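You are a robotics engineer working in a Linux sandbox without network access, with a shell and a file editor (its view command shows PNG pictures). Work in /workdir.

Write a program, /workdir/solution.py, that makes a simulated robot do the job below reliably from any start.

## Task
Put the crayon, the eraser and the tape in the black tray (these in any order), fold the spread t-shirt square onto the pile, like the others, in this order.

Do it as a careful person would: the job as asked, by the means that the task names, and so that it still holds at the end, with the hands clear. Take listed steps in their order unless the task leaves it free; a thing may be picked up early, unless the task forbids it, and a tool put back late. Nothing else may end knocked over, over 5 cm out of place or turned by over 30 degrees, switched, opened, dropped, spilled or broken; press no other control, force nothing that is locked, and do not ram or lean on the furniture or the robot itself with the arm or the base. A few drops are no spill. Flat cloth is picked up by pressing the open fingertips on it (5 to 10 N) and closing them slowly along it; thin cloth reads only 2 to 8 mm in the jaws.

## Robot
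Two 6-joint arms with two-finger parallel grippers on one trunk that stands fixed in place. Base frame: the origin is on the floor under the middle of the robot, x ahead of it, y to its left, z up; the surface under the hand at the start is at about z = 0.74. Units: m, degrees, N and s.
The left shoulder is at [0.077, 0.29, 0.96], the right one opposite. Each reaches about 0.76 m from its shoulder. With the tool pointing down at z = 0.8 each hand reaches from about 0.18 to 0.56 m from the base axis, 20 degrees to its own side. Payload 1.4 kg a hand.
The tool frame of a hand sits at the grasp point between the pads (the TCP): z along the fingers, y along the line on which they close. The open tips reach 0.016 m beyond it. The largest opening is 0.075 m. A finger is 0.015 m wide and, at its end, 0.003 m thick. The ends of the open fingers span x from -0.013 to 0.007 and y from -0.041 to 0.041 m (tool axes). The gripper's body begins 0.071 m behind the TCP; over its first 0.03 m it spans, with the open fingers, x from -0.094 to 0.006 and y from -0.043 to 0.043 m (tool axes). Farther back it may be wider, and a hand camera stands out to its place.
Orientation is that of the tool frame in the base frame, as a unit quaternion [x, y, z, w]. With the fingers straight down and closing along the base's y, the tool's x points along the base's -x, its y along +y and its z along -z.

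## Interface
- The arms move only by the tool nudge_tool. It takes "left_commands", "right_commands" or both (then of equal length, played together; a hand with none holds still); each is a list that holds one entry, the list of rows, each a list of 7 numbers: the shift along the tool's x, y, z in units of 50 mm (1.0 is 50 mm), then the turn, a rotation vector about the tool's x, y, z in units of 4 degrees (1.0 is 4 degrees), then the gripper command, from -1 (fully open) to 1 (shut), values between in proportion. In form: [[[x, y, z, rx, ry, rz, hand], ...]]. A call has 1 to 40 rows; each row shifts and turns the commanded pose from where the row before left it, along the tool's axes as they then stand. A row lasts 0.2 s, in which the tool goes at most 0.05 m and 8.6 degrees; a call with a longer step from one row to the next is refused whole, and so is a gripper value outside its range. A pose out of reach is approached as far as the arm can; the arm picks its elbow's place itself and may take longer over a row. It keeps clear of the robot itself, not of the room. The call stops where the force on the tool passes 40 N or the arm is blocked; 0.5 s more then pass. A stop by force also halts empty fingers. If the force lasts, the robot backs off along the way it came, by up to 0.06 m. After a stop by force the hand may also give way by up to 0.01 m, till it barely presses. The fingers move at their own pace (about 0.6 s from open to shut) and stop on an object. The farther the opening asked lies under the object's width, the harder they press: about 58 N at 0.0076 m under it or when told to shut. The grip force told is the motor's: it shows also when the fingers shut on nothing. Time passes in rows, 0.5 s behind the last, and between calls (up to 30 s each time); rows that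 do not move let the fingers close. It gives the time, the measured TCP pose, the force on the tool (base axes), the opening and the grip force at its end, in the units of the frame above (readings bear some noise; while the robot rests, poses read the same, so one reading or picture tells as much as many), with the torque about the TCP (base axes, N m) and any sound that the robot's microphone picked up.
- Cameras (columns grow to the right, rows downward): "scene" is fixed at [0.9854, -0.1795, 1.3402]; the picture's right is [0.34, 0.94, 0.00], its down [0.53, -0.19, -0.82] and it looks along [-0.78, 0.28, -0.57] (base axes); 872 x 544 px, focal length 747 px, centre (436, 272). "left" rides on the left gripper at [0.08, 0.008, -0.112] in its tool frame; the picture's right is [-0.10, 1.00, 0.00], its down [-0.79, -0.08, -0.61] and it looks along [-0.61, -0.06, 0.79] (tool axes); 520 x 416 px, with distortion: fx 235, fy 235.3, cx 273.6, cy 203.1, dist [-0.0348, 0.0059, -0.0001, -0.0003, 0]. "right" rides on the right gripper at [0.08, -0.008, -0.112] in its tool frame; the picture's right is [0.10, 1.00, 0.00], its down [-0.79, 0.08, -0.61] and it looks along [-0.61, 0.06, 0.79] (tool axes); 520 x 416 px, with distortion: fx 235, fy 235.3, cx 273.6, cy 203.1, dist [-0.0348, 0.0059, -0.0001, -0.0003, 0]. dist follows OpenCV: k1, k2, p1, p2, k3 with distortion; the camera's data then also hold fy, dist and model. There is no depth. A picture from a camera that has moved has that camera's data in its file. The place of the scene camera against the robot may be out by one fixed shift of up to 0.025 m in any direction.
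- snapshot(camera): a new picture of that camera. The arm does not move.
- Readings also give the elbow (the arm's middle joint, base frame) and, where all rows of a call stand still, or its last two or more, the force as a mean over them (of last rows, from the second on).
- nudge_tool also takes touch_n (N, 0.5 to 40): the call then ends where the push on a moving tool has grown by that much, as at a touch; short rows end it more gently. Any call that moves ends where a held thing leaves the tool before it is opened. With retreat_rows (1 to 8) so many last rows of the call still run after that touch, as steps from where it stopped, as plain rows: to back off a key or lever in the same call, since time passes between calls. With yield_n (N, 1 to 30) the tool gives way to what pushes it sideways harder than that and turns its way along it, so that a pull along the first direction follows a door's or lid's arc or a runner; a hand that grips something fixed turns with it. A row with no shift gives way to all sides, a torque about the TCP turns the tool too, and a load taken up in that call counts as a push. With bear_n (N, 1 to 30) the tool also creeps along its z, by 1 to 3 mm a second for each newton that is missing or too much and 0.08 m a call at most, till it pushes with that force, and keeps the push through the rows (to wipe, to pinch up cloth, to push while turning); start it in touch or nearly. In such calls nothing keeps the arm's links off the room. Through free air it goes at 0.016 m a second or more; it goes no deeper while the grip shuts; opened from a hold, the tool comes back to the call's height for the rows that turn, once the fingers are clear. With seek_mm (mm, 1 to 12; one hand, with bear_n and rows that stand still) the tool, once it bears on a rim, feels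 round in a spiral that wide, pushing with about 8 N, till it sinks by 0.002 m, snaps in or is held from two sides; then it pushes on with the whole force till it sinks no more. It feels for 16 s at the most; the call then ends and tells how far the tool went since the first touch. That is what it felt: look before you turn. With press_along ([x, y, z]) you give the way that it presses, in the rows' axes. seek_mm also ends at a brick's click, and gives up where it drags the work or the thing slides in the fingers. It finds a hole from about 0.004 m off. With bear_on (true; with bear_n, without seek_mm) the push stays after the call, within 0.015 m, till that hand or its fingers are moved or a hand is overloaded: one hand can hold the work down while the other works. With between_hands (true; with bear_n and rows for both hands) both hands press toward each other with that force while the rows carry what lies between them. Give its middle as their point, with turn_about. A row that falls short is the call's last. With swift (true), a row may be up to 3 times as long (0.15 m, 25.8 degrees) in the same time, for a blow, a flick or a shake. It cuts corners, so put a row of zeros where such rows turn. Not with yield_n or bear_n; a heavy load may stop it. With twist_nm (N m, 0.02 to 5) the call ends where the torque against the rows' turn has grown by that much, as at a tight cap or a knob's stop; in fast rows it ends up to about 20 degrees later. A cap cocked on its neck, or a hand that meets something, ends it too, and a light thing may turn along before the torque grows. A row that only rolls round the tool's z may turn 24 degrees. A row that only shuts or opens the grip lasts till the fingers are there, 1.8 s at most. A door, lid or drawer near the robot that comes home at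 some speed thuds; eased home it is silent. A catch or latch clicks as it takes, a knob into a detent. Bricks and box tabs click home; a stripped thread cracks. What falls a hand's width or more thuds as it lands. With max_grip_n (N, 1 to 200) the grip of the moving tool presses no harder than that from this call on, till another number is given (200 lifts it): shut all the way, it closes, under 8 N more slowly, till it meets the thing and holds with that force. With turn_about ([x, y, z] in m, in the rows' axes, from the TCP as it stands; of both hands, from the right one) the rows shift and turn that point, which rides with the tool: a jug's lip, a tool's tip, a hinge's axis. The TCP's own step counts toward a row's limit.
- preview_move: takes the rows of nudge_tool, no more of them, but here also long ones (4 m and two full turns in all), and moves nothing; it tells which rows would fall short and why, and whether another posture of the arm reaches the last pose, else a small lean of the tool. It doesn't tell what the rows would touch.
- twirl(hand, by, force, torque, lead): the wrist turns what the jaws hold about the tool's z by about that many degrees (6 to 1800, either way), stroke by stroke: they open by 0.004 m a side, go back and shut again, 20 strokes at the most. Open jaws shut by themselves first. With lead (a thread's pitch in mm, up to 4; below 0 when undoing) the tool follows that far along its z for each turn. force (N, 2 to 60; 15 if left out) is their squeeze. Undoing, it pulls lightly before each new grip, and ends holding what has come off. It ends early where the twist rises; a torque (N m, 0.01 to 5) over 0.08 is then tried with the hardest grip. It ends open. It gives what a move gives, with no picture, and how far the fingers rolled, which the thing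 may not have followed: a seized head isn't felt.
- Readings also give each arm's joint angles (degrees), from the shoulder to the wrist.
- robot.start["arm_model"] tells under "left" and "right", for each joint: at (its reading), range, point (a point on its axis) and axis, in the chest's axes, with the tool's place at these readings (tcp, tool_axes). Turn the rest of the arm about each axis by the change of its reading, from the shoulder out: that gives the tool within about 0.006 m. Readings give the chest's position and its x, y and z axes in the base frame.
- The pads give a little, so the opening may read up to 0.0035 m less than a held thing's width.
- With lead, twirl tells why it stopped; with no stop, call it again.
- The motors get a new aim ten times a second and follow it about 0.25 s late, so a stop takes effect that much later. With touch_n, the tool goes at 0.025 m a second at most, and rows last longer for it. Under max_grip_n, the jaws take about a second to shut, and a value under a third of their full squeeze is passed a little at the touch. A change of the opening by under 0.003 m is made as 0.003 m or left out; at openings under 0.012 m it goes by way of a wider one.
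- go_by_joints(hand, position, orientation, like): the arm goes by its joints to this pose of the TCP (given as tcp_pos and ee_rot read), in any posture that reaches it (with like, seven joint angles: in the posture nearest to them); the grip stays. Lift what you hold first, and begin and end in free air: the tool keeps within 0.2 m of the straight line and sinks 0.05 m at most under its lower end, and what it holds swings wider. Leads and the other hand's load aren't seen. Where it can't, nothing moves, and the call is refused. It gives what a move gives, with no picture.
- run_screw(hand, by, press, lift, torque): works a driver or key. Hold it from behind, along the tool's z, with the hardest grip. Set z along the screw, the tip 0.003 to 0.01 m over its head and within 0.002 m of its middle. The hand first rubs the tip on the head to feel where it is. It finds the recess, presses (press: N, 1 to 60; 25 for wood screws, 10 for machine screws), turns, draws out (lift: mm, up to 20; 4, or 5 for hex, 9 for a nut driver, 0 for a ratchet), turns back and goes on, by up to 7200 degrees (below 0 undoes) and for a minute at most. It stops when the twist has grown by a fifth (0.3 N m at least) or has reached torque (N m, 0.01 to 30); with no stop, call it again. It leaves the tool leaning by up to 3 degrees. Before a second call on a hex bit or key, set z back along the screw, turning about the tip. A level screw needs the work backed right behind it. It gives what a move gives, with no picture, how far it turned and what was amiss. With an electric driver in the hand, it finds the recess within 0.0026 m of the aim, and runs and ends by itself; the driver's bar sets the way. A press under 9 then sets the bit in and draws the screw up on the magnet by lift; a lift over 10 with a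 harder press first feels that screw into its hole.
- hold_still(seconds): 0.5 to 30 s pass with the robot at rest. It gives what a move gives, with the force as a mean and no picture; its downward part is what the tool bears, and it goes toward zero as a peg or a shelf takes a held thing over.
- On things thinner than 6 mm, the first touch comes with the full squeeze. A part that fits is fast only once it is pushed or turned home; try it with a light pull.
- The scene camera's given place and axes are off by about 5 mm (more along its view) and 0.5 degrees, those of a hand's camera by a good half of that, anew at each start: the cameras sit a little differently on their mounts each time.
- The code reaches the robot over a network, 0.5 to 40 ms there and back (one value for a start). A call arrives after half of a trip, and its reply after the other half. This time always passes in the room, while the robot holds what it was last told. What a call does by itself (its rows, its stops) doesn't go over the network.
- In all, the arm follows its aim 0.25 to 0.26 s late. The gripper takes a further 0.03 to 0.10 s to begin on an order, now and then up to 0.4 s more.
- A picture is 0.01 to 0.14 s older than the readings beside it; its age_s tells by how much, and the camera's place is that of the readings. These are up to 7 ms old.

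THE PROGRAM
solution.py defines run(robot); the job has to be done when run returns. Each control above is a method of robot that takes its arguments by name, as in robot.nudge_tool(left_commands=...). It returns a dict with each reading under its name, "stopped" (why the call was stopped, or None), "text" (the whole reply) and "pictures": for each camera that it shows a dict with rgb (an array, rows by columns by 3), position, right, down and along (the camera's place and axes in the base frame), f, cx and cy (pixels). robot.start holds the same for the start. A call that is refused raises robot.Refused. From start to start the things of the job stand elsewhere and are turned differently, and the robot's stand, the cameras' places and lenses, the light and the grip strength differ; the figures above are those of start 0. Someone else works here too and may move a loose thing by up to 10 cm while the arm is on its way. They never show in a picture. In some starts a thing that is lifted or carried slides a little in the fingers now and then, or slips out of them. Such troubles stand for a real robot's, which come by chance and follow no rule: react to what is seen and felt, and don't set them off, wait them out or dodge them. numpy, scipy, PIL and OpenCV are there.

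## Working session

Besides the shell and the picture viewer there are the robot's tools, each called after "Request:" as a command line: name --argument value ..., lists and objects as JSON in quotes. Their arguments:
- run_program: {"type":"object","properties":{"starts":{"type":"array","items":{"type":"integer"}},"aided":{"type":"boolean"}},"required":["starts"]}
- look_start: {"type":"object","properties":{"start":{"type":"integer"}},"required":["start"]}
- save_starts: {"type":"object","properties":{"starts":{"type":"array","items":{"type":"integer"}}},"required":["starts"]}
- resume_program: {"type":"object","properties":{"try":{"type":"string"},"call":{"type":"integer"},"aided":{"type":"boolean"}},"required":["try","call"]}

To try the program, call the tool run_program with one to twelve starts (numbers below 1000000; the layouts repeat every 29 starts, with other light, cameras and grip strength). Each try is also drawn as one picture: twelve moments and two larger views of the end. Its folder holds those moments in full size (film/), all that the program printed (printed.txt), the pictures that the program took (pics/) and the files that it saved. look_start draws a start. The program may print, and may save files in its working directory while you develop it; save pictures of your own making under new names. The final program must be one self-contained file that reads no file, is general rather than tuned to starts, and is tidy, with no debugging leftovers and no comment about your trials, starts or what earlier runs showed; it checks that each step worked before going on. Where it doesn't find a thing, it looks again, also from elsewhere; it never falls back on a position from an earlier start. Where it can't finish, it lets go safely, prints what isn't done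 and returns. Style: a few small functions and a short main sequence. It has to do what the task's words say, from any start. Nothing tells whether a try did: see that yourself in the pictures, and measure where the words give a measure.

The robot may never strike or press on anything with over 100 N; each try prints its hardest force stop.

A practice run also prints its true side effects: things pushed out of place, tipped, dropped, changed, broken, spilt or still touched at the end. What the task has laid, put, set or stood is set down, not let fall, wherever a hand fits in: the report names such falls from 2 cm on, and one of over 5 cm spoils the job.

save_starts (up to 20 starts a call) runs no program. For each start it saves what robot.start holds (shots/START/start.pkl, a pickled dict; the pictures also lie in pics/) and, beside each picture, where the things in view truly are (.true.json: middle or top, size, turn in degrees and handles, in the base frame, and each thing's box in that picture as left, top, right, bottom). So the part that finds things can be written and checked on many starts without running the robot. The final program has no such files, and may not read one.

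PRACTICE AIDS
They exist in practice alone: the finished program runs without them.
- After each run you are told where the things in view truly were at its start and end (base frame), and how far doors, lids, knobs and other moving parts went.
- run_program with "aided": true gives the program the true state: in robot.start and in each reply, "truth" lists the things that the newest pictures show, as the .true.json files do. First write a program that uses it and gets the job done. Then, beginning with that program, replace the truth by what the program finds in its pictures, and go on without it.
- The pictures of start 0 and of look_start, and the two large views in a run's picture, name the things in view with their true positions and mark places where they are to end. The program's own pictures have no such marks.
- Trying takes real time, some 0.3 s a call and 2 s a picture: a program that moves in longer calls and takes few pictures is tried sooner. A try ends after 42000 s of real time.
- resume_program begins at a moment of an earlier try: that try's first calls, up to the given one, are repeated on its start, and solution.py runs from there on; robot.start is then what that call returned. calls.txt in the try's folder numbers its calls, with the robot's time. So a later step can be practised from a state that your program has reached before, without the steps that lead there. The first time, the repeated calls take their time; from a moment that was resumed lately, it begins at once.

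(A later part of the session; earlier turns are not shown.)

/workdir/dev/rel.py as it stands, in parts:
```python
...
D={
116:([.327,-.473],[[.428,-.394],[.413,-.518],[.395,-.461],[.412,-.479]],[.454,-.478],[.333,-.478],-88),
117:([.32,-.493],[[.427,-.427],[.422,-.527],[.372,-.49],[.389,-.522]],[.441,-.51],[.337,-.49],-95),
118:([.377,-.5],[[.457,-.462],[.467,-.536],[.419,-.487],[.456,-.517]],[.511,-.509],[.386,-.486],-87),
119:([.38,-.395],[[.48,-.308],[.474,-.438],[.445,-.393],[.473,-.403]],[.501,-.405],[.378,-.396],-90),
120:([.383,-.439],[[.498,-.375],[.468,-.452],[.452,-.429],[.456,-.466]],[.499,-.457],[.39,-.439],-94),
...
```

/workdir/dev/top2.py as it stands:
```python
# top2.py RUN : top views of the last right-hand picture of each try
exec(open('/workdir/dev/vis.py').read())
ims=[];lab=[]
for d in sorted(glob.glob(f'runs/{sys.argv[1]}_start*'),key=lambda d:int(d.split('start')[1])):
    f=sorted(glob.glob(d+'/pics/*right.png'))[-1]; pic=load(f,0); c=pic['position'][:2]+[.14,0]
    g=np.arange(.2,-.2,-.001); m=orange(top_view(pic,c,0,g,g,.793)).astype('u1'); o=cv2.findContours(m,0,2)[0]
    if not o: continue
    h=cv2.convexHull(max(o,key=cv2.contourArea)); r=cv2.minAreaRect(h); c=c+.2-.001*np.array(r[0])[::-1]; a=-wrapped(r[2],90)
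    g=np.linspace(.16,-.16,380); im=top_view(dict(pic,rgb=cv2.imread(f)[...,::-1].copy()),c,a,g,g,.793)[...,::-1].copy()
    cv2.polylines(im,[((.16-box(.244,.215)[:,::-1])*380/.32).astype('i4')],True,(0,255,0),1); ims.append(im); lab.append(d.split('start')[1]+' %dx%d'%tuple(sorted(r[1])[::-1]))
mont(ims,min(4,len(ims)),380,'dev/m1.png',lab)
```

View /workdir/dev/m1.png

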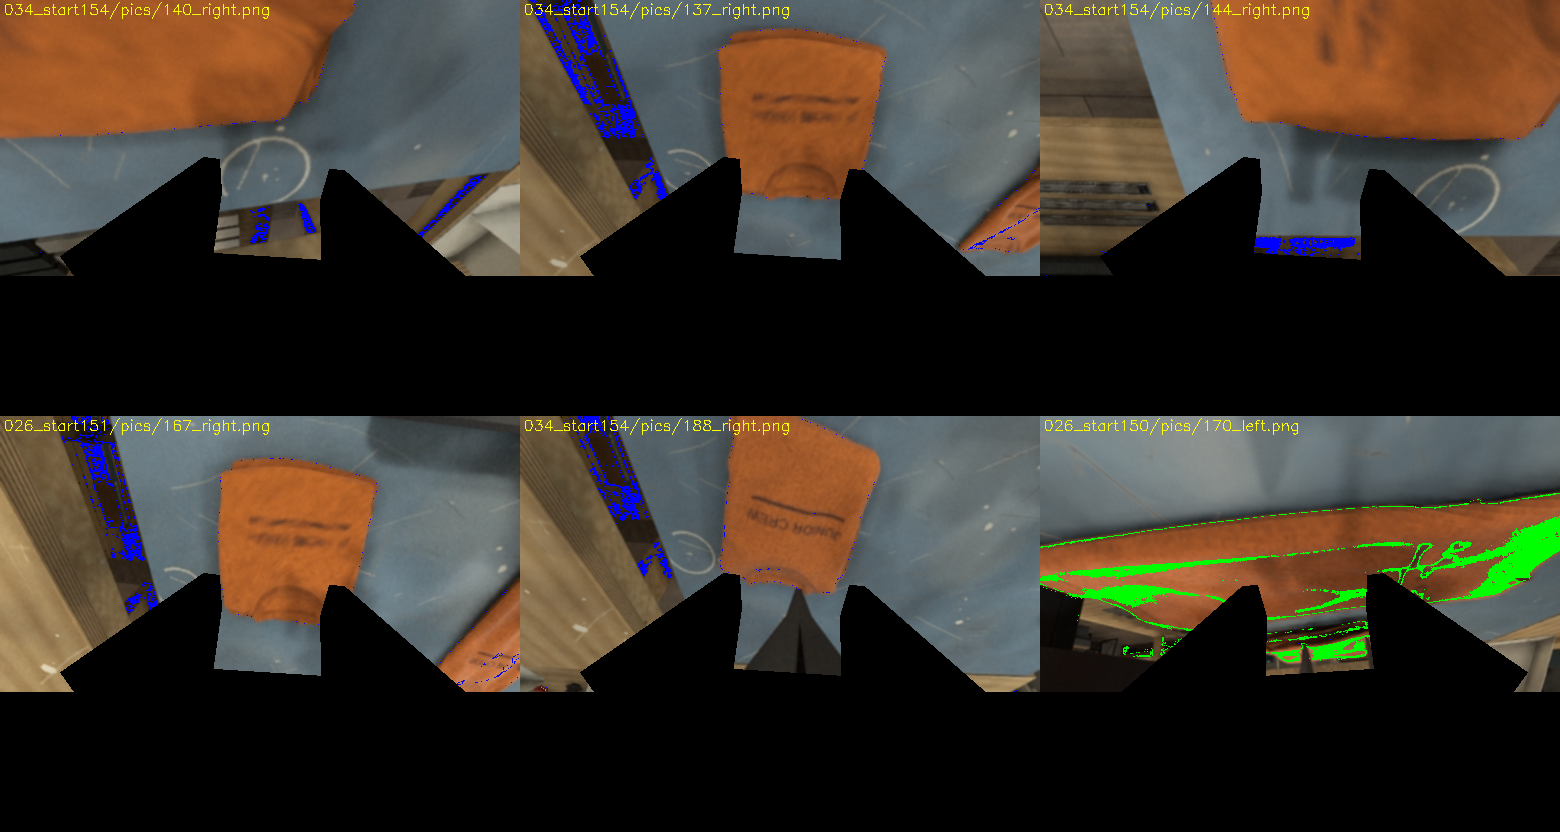

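Request:
run_program --starts '[204,205,206,207,208,209,210,211,212,213,214,215]'

```text
start 204: the program ran to its end; ended at 259 s after 193 calls; force stops 0; side effects: none; picture: runs/037_start204/film.png
truly, at the start (base frame, m): crayon middle [0.198, 0.061, 0.748], turned -98.0 degrees; black tray top [0.484, 0.238, 0.744], turned -89.0 degrees; eraser middle [0.331, 0.209, 0.748], turned 115.0 degrees; tape middle [0.434, 0.126, 0.749], turned -74.0 degrees; orange t-shirt middle [0.454, -0.17, 0.742], its own corners (two of the hem, then the upper outer ends) [[0.194, 0.012, 0.742], [0.194, -0.352, 0.743], [0.581, -0.445, 0.743], [0.581, 0.104, 0.743]], the middle of its top edge [0.678, -0.17, 0.742], 100% lying open; tray middle [0.484, 0.238, 0.754], turned -89.0 degrees
truly, at the end (base frame, m): crayon middle [0.51, 0.214, 0.752], turned 2.0 degrees; black tray top [0.484, 0.238, 0.744], turned -89.0 degrees; eraser middle [0.521, 0.255, 0.752], turned -177.0 degrees; tape middle [0.45, 0.249, 0.753], turned -39.0 degrees; orange t-shirt middle [0.321, -0.479, 0.798], its own corners (two of the hem, then the upper outer ends) [[0.415, -0.423, 0.783], [0.411, -0.531, 0.79], [0.367, -0.479, 0.791], [0.381, -0.524, 0.807]], the middle of its top edge [0.446, -0.487, 0.783], 27% lying open; folded orange t-shirt middle [0.336, -0.482, 0.771], turned -95.0 degrees; folded orange t-shirt middle [0.332, -0.488, 0.75], turned -96.0 degrees; tray middle [0.484, 0.238, 0.754], turned -89.0 degrees

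start 205: the program ran to its end; ended at 251 s after 177 calls; force stops 0; side effects: none; picture: runs/037_start205/film.png
truly, at the start (base frame, m): crayon middle [0.397, 0.247, 0.748], turned -67.0 degrees; black tray top [0.622, 0.237, 0.744], turned -59.0 degrees; eraser middle [0.427, 0.073, 0.748], turned -82.0 degrees; tape middle [0.501, 0.099, 0.749], turned -68.0 degrees; orange t-shirt middle [0.504, -0.17, 0.742], its own corners (two of the hem, then the upper outer ends) [[0.244, 0.012, 0.742], [0.244, -0.352, 0.743], [0.631, -0.445, 0.743], [0.631, 0.104, 0.743]], the middle of its top edge [0.728, -0.17, 0.742], 100% lying open; tray middle [0.622, 0.237, 0.754], turned -59.0 degrees; folded orange t-shirt middle [0.382, -0.486, 0.771], turned -89.0 degrees; folded orange t-shirt middle [0.379, -0.483, 0.75], turned -91.0 degrees
truly, at the end (base frame, m): crayon middle [0.661, 0.234, 0.752], turned 33.0 degrees; black tray top [0.625, 0.237, 0.744], turned -60.0 degrees; eraser middle [0.648, 0.284, 0.752], turned 39.0 degrees; tape middle [0.593, 0.227, 0.753], turned -14.0 degrees; orange t-shirt middle [0.365, -0.483, 0.796], its own corners (two of the hem, then the upper outer ends) [[0.465, -0.419, 0.788], [0.466, -0.508, 0.787], [0.415, -0.469, 0.786], [0.435, -0.508, 0.809]], the middle of its top edge [0.491, -0.481, 0.783], 27% lying open; folded orange t-shirt middle [0.379, -0.484, 0.771], turned -88.0 degrees; folded orange t-shirt middle [0.381, -0.483, 0.75], turned -89.0 degrees; tray middle [0.625, 0.237, 0.754], turned -60.0 degrees

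start 206: the program ran to its end; ended at 260 s after 203 calls; force stops 0; side effects: none; picture: runs/037_start206/film.png
truly, at the start (base frame, m): crayon middle [0.444, 0.253, 0.748], turned -62.0 degrees; black tray top [0.601, 0.337, 0.744], turned -87.0 degrees; eraser middle [0.284, 0.27, 0.748], turned -165.0 degrees; tape middle [0.521, 0.226, 0.749], turned -116.0 degrees; orange t-shirt middle [0.504, -0.07, 0.742], its own corners (two of the hem, then the upper outer ends) [[0.244, 0.112, 0.742], [0.244, -0.252, 0.743], [0.631, -0.345, 0.743], [0.631, 0.204, 0.743]], the middle of its top edge [0.728, -0.07, 0.742], 100% lying open; folded orange t-shirt middle [0.382, -0.386, 0.771], turned -89.0 degrees; folded orange t-shirt middle [0.379, -0.383, 0.75], turned -91.0 degrees; tray middle [0.601, 0.337, 0.754], turned -87.0 degrees
truly, at the end (base frame, m): crayon middle [0.637, 0.316, 0.752], turned 5.0 degrees; black tray top [0.602, 0.337, 0.744], turned -87.0 degrees; eraser middle [0.642, 0.349, 0.752], turned -175.0 degrees; tape middle [0.566, 0.338, 0.753], turned -103.0 degrees; orange t-shirt middle [0.37, -0.386, 0.796], its own corners (two of the hem, then the upper outer ends) [[0.469, -0.317, 0.783], [0.451, -0.442, 0.787], [0.421, -0.398, 0.792], [0.456, -0.419, 0.795]], the middle of its top edge [0.496, -0.383, 0.783], 27% lying open; folded orange t-shirt middle [0.38, -0.393, 0.771], turned -90.0 degrees; folded orange t-shirt middle [0.377, -0.394, 0.75], turned -91.0 degrees; tray middle [0.602, 0.337, 0.754], turned -87.0 degrees

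start 207: the program ran to its end; ended at 224 s after 164 calls; force stops 0; side effects: none; picture: runs/037_start207/film.png
truly, at the start (base frame, m): crayon middle [0.344, 0.127, 0.748], turned -107.0 degrees; black tray top [0.508, 0.267, 0.744], turned -81.0 degrees; eraser middle [0.313, 0.224, 0.748], turned 27.0 degrees; tape middle [0.453, 0.153, 0.749], turned -86.0 degrees; orange t-shirt middle [0.504, -0.12, 0.742], its own corners (two of the hem, then the upper outer ends) [[0.244, 0.062, 0.742], [0.244, -0.302, 0.743], [0.631, -0.395, 0.743], [0.631, 0.154, 0.743]], the middle of its top edge [0.728, -0.12, 0.742], 100% lying open; tray middle [0.508, 0.267, 0.754], turned -81.0 degrees; folded orange t-shirt middle [0.382, -0.436, 0.771], turned -89.0 degrees; folded orange t-shirt middle [0.379, -0.433, 0.75], turned -91.0 degrees
truly, at the end (base frame, m): crayon middle [0.538, 0.245, 0.752], turned 10.0 degrees; black tray top [0.508, 0.267, 0.744], turned -81.0 degrees; eraser middle [0.544, 0.289, 0.752], turned 10.0 degrees; tape middle [0.471, 0.268, 0.753], turned -70.0 degrees; orange t-shirt middle [0.371, -0.426, 0.798], its own corners (two of the hem, then the upper outer ends) [[0.496, -0.373, 0.784], [0.456, -0.455, 0.792], [0.433, -0.422, 0.795], [0.436, -0.477, 0.805]], the middle of its top edge [0.491, -0.445, 0.783], 28% lying open; folded orange t-shirt middle [0.39, -0.431, 0.771], turned -94.0 degrees; folded orange t-shirt middle [0.386, -0.436, 0.75], turned -95.0 degrees; tray middle [0.508, 0.267, 0.754], turned -81.0 degrees

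start 208: the program ran to its end; ended at 225 s after 169 calls; force stops 0; side effects: none; picture: runs/037_start208/film.png
truly, at the start (base frame, m): crayon middle [0.285, 0.127, 0.748], turned -77.0 degrees; black tray top [0.565, 0.278, 0.744], turned -98.0 degrees; eraser middle [0.41, 0.099, 0.748], turned -123.0 degrees; tape middle [0.332, 0.237, 0.749], turned -99.0 degrees; orange t-shirt middle [0.504, -0.12, 0.742], its own corners (two of the hem, then the upper outer ends) [[0.244, 0.062, 0.742], [0.244, -0.302, 0.743], [0.631, -0.394, 0.743], [0.631, 0.154, 0.743]], the middle of its top edge [0.728, -0.12, 0.742], 100% lying open; folded orange t-shirt middle [0.383, -0.436, 0.771], turned -89.0 degrees; tray middle [0.565, 0.278, 0.754], turned -98.0 degrees; folded orange t-shirt middle [0.38, -0.432, 0.75], turned -91.0 degrees
truly, at the end (base frame, m): crayon middle [0.597, 0.25, 0.752], turned -9.0 degrees; black tray top [0.566, 0.278, 0.744], turned -98.0 degrees; eraser middle [0.608, 0.291, 0.752], turned 171.0 degrees; tape middle [0.531, 0.291, 0.753], turned -88.0 degrees; orange t-shirt middle [0.366, -0.444, 0.799], its own corners (two of the hem, then the upper outer ends) [[0.46, -0.432, 0.789], [0.458, -0.475, 0.791], [0.416, -0.438, 0.789], [0.437, -0.485, 0.81]], the middle of its top edge [0.486, -0.459, 0.783], 26% lying open; folded orange t-shirt middle [0.389, -0.441, 0.771], turned -94.0 degrees; folded orange t-shirt middle [0.384, -0.446, 0.75], turned -95.0 degrees; tray middle [0.566, 0.278, 0.754], turned -98.0 degrees

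start 209: the program ran to its end; ended at 239 s after 166 calls; force stops 0; side effects: none; picture: runs/037_start209/film.png
truly, at the start (base frame, m): crayon middle [0.308, 0.223, 0.748], turned -25.0 degrees; black tray top [0.545, 0.252, 0.744], turned -60.0 degrees; eraser middle [0.306, 0.106, 0.748], turned -91.0 degrees; tape middle [0.43, 0.089, 0.749], turned -108.0 degrees; orange t-shirt middle [0.454, -0.17, 0.742], its own corners (two of the hem, then the upper outer ends) [[0.194, 0.012, 0.742], [0.194, -0.352, 0.743], [0.581, -0.445, 0.743], [0.581, 0.104, 0.743]], the middle of its top edge [0.678, -0.17, 0.742], 100% lying open; tray middle [0.545, 0.252, 0.754], turned -60.0 degrees; folded orange t-shirt middle [0.332, -0.486, 0.771], turned -89.0 degrees; folded orange t-shirt middle [0.329, -0.483, 0.75], turned -91.0 degrees
truly, at the end (base frame, m): crayon middle [0.583, 0.249, 0.752], turned 34.0 degrees; black tray top [0.547, 0.25, 0.744], turned -61.0 degrees; eraser middle [0.57, 0.289, 0.752], turned 35.0 degrees; tape middle [0.515, 0.239, 0.753], turned -48.0 degrees; orange t-shirt middle [0.331, -0.475, 0.797], its own corners (two of the hem, then the upper outer ends) [[0.438, -0.439, 0.791], [0.408, -0.537, 0.794], [0.372, -0.454, 0.796], [0.412, -0.488, 0.785]], the middle of its top edge [0.454, -0.508, 0.783], 29% lying open; folded orange t-shirt middle [0.338, -0.484, 0.771], turned -91.0 degrees; folded orange t-shirt middle [0.335, -0.486, 0.75], turned -93.0 degrees; tray middle [0.547, 0.25, 0.754], turned -61.0 degrees

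start 210: the program ran to its end; ended at 226 s after 167 calls; force stops 0; side effects: none; picture: runs/037_start210/film.png
truly, at the start (base frame, m): crayon middle [0.289, 0.051, 0.748], turned -62.0 degrees; black tray top [0.44, 0.189, 0.744], turned -76.0 degrees; eraser middle [0.3, 0.157, 0.748], turned -176.0 degrees; tape middle [0.41, 0.003, 0.749], turned -97.0 degrees; orange t-shirt middle [0.454, -0.22, 0.742], its own corners (two of the hem, then the upper outer ends) [[0.194, -0.038, 0.742], [0.194, -0.402, 0.743], [0.581, -0.495, 0.743], [0.581, 0.054, 0.743]], the middle of its top edge [0.678, -0.22, 0.742], 100% lying open; tray middle [0.44, 0.189, 0.754], turned -76.0 degrees
truly, at the end (base frame, m): crayon middle [0.471, 0.164, 0.752], turned 14.0 degrees; black tray top [0.44, 0.189, 0.744], turned -76.0 degrees; eraser middle [0.473, 0.207, 0.752], turned -165.0 degrees; tape middle [0.403, 0.176, 0.753], turned -46.0 degrees; orange t-shirt middle [0.312, -0.534, 0.798], its own corners (two of the hem, then the upper outer ends) [[0.413, -0.476, 0.783], [0.377, -0.623, 0.788], [0.354, -0.538, 0.787], [0.39, -0.574, 0.788]], the middle of its top edge [0.431, -0.584, 0.783], 28% lying open; folded orange t-shirt middle [0.322, -0.538, 0.771], turned -100.0 degrees; folded orange t-shirt middle [0.317, -0.546, 0.75], turned -99.0 degrees; tray middle [0.44, 0.189, 0.754], turned -76.0 degrees

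start 211: the program ran to its end; ended at 227 s after 164 calls; force stops 0; side effects: none; picture: runs/037_start211/film.png
truly, at the start (base frame, m): crayon middle [0.333, 0.077, 0.748], turned -97.0 degrees; black tray top [0.562, 0.222, 0.744], turned -80.0 degrees; eraser middle [0.421, 0.216, 0.748], turned -120.0 degrees; tape middle [0.517, 0.081, 0.749], turned -66.0 degrees; orange t-shirt middle [0.554, -0.17, 0.742], its own corners (two of the hem, then the upper outer ends) [[0.294, 0.012, 0.742], [0.294, -0.352, 0.743], [0.681, -0.445, 0.743], [0.681, 0.104, 0.743]], the middle of its top edge [0.778, -0.17, 0.742], 100% lying open; tray middle [0.562, 0.222, 0.754], turned -80.0 degrees
truly, at the end (base frame, m): crayon middle [0.595, 0.204, 0.752], turned 9.0 degrees; black tray top [0.563, 0.222, 0.744], turned -80.0 degrees; eraser middle [0.595, 0.247, 0.752], turned -171.0 degrees; tape middle [0.526, 0.22, 0.753], turned -19.0 degrees; orange t-shirt middle [0.421, -0.486, 0.796], its own corners (two of the hem, then the upper outer ends) [[0.532, -0.452, 0.79], [0.485, -0.531, 0.788], [0.472, -0.499, 0.792], [0.51, -0.501, 0.791]], the middle of its top edge [0.553, -0.48, 0.783], 29% lying open; folded orange t-shirt middle [0.44, -0.484, 0.771], turned -92.0 degrees; folded orange t-shirt middle [0.438, -0.486, 0.75], turned -93.0 degrees; tray middle [0.563, 0.222, 0.754], turned -80.0 degrees

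start 212: the program ran to its end; ended at 222 s after 165 calls; force stops 0; side effects: none; picture: runs/037_start212/film.png
truly, at the start (base frame, m): crayon middle [0.402, 0.01, 0.748], turned -95.0 degrees; black tray top [0.565, 0.18, 0.744], turned -104.0 degrees; eraser middle [0.344, 0.108, 0.748], turned -92.0 degrees; tape middle [0.472, 0.018, 0.749], turned -65.0 degrees; orange t-shirt middle [0.554, -0.22, 0.742], its own corners (two of the hem, then the upper outer ends) [[0.294, -0.038, 0.742], [0.294, -0.402, 0.743], [0.681, -0.495, 0.743], [0.681, 0.054, 0.743]], the middle of its top edge [0.778, -0.22, 0.742], 100% lying open; tray middle [0.565, 0.18, 0.754], turned -104.0 degrees
truly, at the end (base frame, m): crayon middle [0.591, 0.157, 0.752], turned -11.0 degrees; black tray top [0.569, 0.179, 0.744], turned -104.0 degrees; eraser middle [0.606, 0.194, 0.752], turned -11.0 degrees; tape middle [0.537, 0.194, 0.753], turned -47.0 degrees; orange t-shirt middle [0.412, -0.529, 0.797], its own corners (two of the hem, then the upper outer ends) [[0.525, -0.505, 0.794], [0.502, -0.594, 0.788], [0.474, -0.539, 0.8], [0.469, -0.57, 0.808]], the middle of its top edge [0.533, -0.519, 0.785], 27% lying open; folded orange t-shirt middle [0.433, -0.533, 0.771], turned -93.0 degrees; folded orange t-shirt middle [0.43, -0.536, 0.75], turned -95.0 degrees; tray middle [0.569, 0.179, 0.754], turned -104.0 degrees

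start 213: the program ran to its end; ended at 217 s after 160 calls; force stops 0; side effects: none; picture: runs/037_start213/film.png
truly, at the start (base frame, m): crayon middle [0.375, 0.098, 0.748], turned -94.0 degrees; black tray top [0.492, 0.225, 0.744], turned -104.0 degrees; eraser middle [0.416, 0.049, 0.748], turned -84.0 degrees; tape middle [0.56, 0.095, 0.749], turned -100.0 degrees; orange t-shirt middle [0.554, -0.17, 0.742], its own corners (two of the hem, then the upper outer ends) [[0.294, 0.012, 0.742], [0.294, -0.352, 0.743], [0.681, -0.445, 0.743], [0.681, 0.104, 0.743]], the middle of its top edge [0.778, -0.17, 0.742], 100% lying open; tray middle [0.492, 0.225, 0.754], turned -104.0 degrees; folded orange t-shirt middle [0.432, -0.486, 0.771], turned -89.0 degrees; folded orange t-shirt middle [0.429, -0.483, 0.75], turned -91.0 degrees
truly, at the end (base frame, m): crayon middle [0.521, 0.204, 0.752], turned -15.0 degrees; black tray top [0.492, 0.228, 0.744], turned -105.0 degrees; eraser middle [0.535, 0.242, 0.752], turned -16.0 degrees; tape middle [0.458, 0.249, 0.753], turned -95.0 degrees; orange t-shirt middle [0.42, -0.499, 0.798], its own corners (two of the hem, then the upper outer ends) [[0.531, -0.431, 0.791], [0.49, -0.529, 0.788], [0.488, -0.491, 0.785], [0.491, -0.525, 0.801]], the middle of its top edge [0.553, -0.496, 0.783], 29% lying open; folded orange t-shirt middle [0.431, -0.489, 0.771], turned -89.0 degrees; folded orange t-shirt middle [0.43, -0.489, 0.75], turned -90.0 degrees; tray middle [0.492, 0.228, 0.754], turned -105.0 degrees

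start 214: the program ran to its end; ended at 221 s after 166 calls; force stops 0; side effects: none; picture: runs/037_start214/film.png
truly, at the start (base frame, m): crayon middle [0.271, 0.13, 0.748], turned -84.0 degrees; black tray top [0.46, 0.307, 0.744], turned -77.0 degrees; eraser middle [0.349, 0.142, 0.748], turned -94.0 degrees; tape middle [0.435, 0.153, 0.749], turned -104.0 degrees; orange t-shirt middle [0.454, -0.12, 0.742], its own corners (two of the hem, then the upper outer ends) [[0.194, 0.062, 0.742], [0.194, -0.302, 0.743], [0.581, -0.395, 0.743], [0.581, 0.154, 0.743]], the middle of its top edge [0.678, -0.12, 0.742], 100% lying open; tray middle [0.46, 0.307, 0.754], turned -77.0 degrees; folded orange t-shirt middle [0.332, -0.436, 0.771], turned -89.0 degrees; folded orange t-shirt middle [0.329, -0.433, 0.75], turned -91.0 degrees
truly, at the end (base frame, m): crayon middle [0.489, 0.299, 0.752], turned 15.0 degrees; black tray top [0.46, 0.307, 0.744], turned -77.0 degrees; eraser middle [0.49, 0.338, 0.752], turned 16.0 degrees; tape middle [0.421, 0.313, 0.753], turned -71.0 degrees; orange t-shirt middle [0.317, -0.433, 0.797], its own corners (two of the hem, then the upper outer ends) [[0.418, -0.378, 0.787], [0.397, -0.493, 0.788], [0.365, -0.421, 0.787], [0.386, -0.477, 0.799]], the middle of its top edge [0.451, -0.433, 0.783], 28% lying open; folded orange t-shirt middle [0.339, -0.429, 0.771], turned -93.0 degrees; folded orange t-shirt middle [0.336, -0.433, 0.75], turned -95.0 degrees; tray middle [0.46, 0.307, 0.754], turned -77.0 degrees

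start 215: the program ran to its end; ended at 225 s after 163 calls; force stops 0; side effects: none; picture: runs/037_start215/film.png
truly, at the start (base frame, m): crayon middle [0.376, -0.001, 0.748], turned -108.0 degrees; black tray top [0.54, 0.136, 0.744], turned -105.0 degrees; eraser middle [0.307, -0.046, 0.748], turned 179.0 degrees; tape middle [0.448, -0.011, 0.749], turned -74.0 degrees; orange t-shirt middle [0.504, -0.27, 0.742], its own corners (two of the hem, then the upper outer ends) [[0.244, -0.088, 0.742], [0.244, -0.452, 0.743], [0.631, -0.545, 0.743], [0.631, 0.004, 0.743]], the middle of its top edge [0.728, -0.27, 0.742], 100% lying open; tray middle [0.54, 0.136, 0.754], turned -105.0 degrees; folded orange t-shirt middle [0.382, -0.586, 0.771], turned -89.0 degrees; folded orange t-shirt middle [0.379, -0.583, 0.75], turned -91.0 degrees
truly, at the end (base frame, m): crayon middle [0.567, 0.108, 0.752], turned -14.0 degrees; black tray top [0.54, 0.134, 0.744], turned -106.0 degrees; eraser middle [0.578, 0.14, 0.752], turned 166.0 degrees; tape middle [0.508, 0.146, 0.753], turned -39.0 degrees; orange t-shirt middle [0.363, -0.575, 0.798], its own corners (two of the hem, then the upper outer ends) [[0.47, -0.543, 0.783], [0.44, -0.613, 0.786], [0.419, -0.577, 0.79], [0.425, -0.646, 0.806]], the middle of its top edge [0.483, -0.612, 0.783], 26% lying open; folded orange t-shirt middle [0.375, -0.582, 0.771], turned -102.0 degrees; folded orange t-shirt middle [0.373, -0.591, 0.75], turned -103.0 degrees; tray middle [0.54, 0.134, 0.754], turned -106.0 degrees
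```

```bash
cd /workdir; cat runs/037_start*/printed.txt; python3 dev/top2.py 037; cat >> dev/more.py <<'E'
D.update({
204:([.321,-.479],[[.415,-.423],[.411,-.531],[.367,-.479],[.381,-.524]],[.446,-.487],[.336,-.482],-95),
205:([.365,-.483],[[.465,-.419],[.466,-.508],[.415,-.469],[.435,-.508]],[.491,-.481],[.379,-.484],-88),
206:([.37,-.386],[[.469,-.317],[.451,-.442],[.421,-.398],[.456,-.419]],[.496,-.383],[.38,-.393],-90),
207:([.371,-.426],[[.496,-.373],[.456,-.455],[.433,-.422],[.436,-.477]],[.491,-.445],[.39,-.431],-94),
208:([.366,-.444],[[.46,-.432],[.458,-.475],[.416,-.438],[.437,-.485]],[.486,-.459],[.389,-.441],-94),
209:([.331,-.475],[[.438,-.439],[.408,-.537],[.372,-.454],[.412,-.488]],[.454,-.508],[.338,-.484],-91),
210:([.312,-.534],[[.413,-.476],[.377,-.623],[.354,-.538],[.39,-.574]],[.431,-.584],[.322,-.538],-100),
211:([.421,-.486],[[.532,-.452],[.485,-.531],[.472,-.499],[.51,-.501]],[.553,-.48],[.44,-.484],-92),
212:([.412,-.529],[[.525,-.505],[.502,-.594],[.474,-.539],[.469,-.57]],[.533,-.519],[.433,-.533],-93),
213:([.42,-.499],[[.531,-.431],[.49,-.529],[.488,-.491],[.491,-.525]],[.553,-.496],[.431,-.489],-89),
214:([.317,-.433],[[.418,-.378],[.397,-.493],[.365,-.421],[.386,-.477]],[.451,-.433],[.339,-.429],-93),
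215:([.363,-.575],[[.47,-.543],[.44,-.613],[.419,-.577],[.425,-.646]],[.483,-.612],[.375,-.582],-102),
})
E
python3 dev/rel.py "[(116,139),(204,215)]" | tail -17
```

```text
139 pile x 0.332 yaw   1 mid [-12  -7] neck [118 -11] own [[95, 41], [73, -66], [34, 17], [48, -63]]
mean [-12.   1. 114.  -4.  90.  57.  74. -39.  43.   9.  65. -26.] 
sd   [ 8.  6.  9. 10. 13. 24. 11. 17. 17. 19. 17. 19.]
204 pile x 0.336 yaw  -5 mid [-15   2] neck [110   5] own [[74, 66], [79, -42], [31, 6], [48, -38]]
205 pile x 0.379 yaw   2 mid [-14   1] neck [112  -1] own [[88, 62], [86, -27], [37, 14], [55, -26]]
206 pile x 0.380 yaw   0 mid [-10   7] neck [116  10] own [[89, 76], [71, -49], [41, -5], [76, -26]]
207 pile x 0.390 yaw  -4 mid [-19   4] neck [102  -7] own [[102, 65], [68, -19], [42, 12], [49, -43]]
208 pile x 0.389 yaw  -4 mid [-23  -5] neck [ 98 -11] own [[70, 14], [71, -29], [27, 5], [51, -41]]
209 pile x 0.338 yaw  -1 mid [-7  9] neck [116 -22] own [[99, 47], [71, -52], [33, 31], [74, -3]]
210 pile x 0.322 yaw -10 mid [-11   2] neck [115 -26] own [[79, 77], [69, -74], [32, 6], [73, -24]]
211 pile x 0.440 yaw  -2 mid [-19  -3] neck [113   8] own [[91, 35], [47, -45], [33, -14], [71, -15]]
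212 pile x 0.433 yaw  -3 mid [-21   3] neck [99 19] own [[90, 33], [72, -57], [41, -4], [38, -35]]
213 pile x 0.431 yaw   1 mid [-11 -10] neck [122  -9] own [[101, 56], [58, -41], [57, -3], [59, -37]]
214 pile x 0.339 yaw  -3 mid [-22  -5] neck [112   2] own [[76, 55], [61, -61], [26, 9], [49, -45]]
215 pile x 0.375 yaw -12 mid [-13   4] neck [112  -7] own [[85, 58], [70, -17], [42, 14], [62, -52]]
mean [-15.   1. 111.  -3.  87.  54.  69. -43.  37.   6.  59. -32.] 
sd   [ 5.  5.  7. 13. 10. 18.  9. 17.  8. 11. 12. 13.]
```

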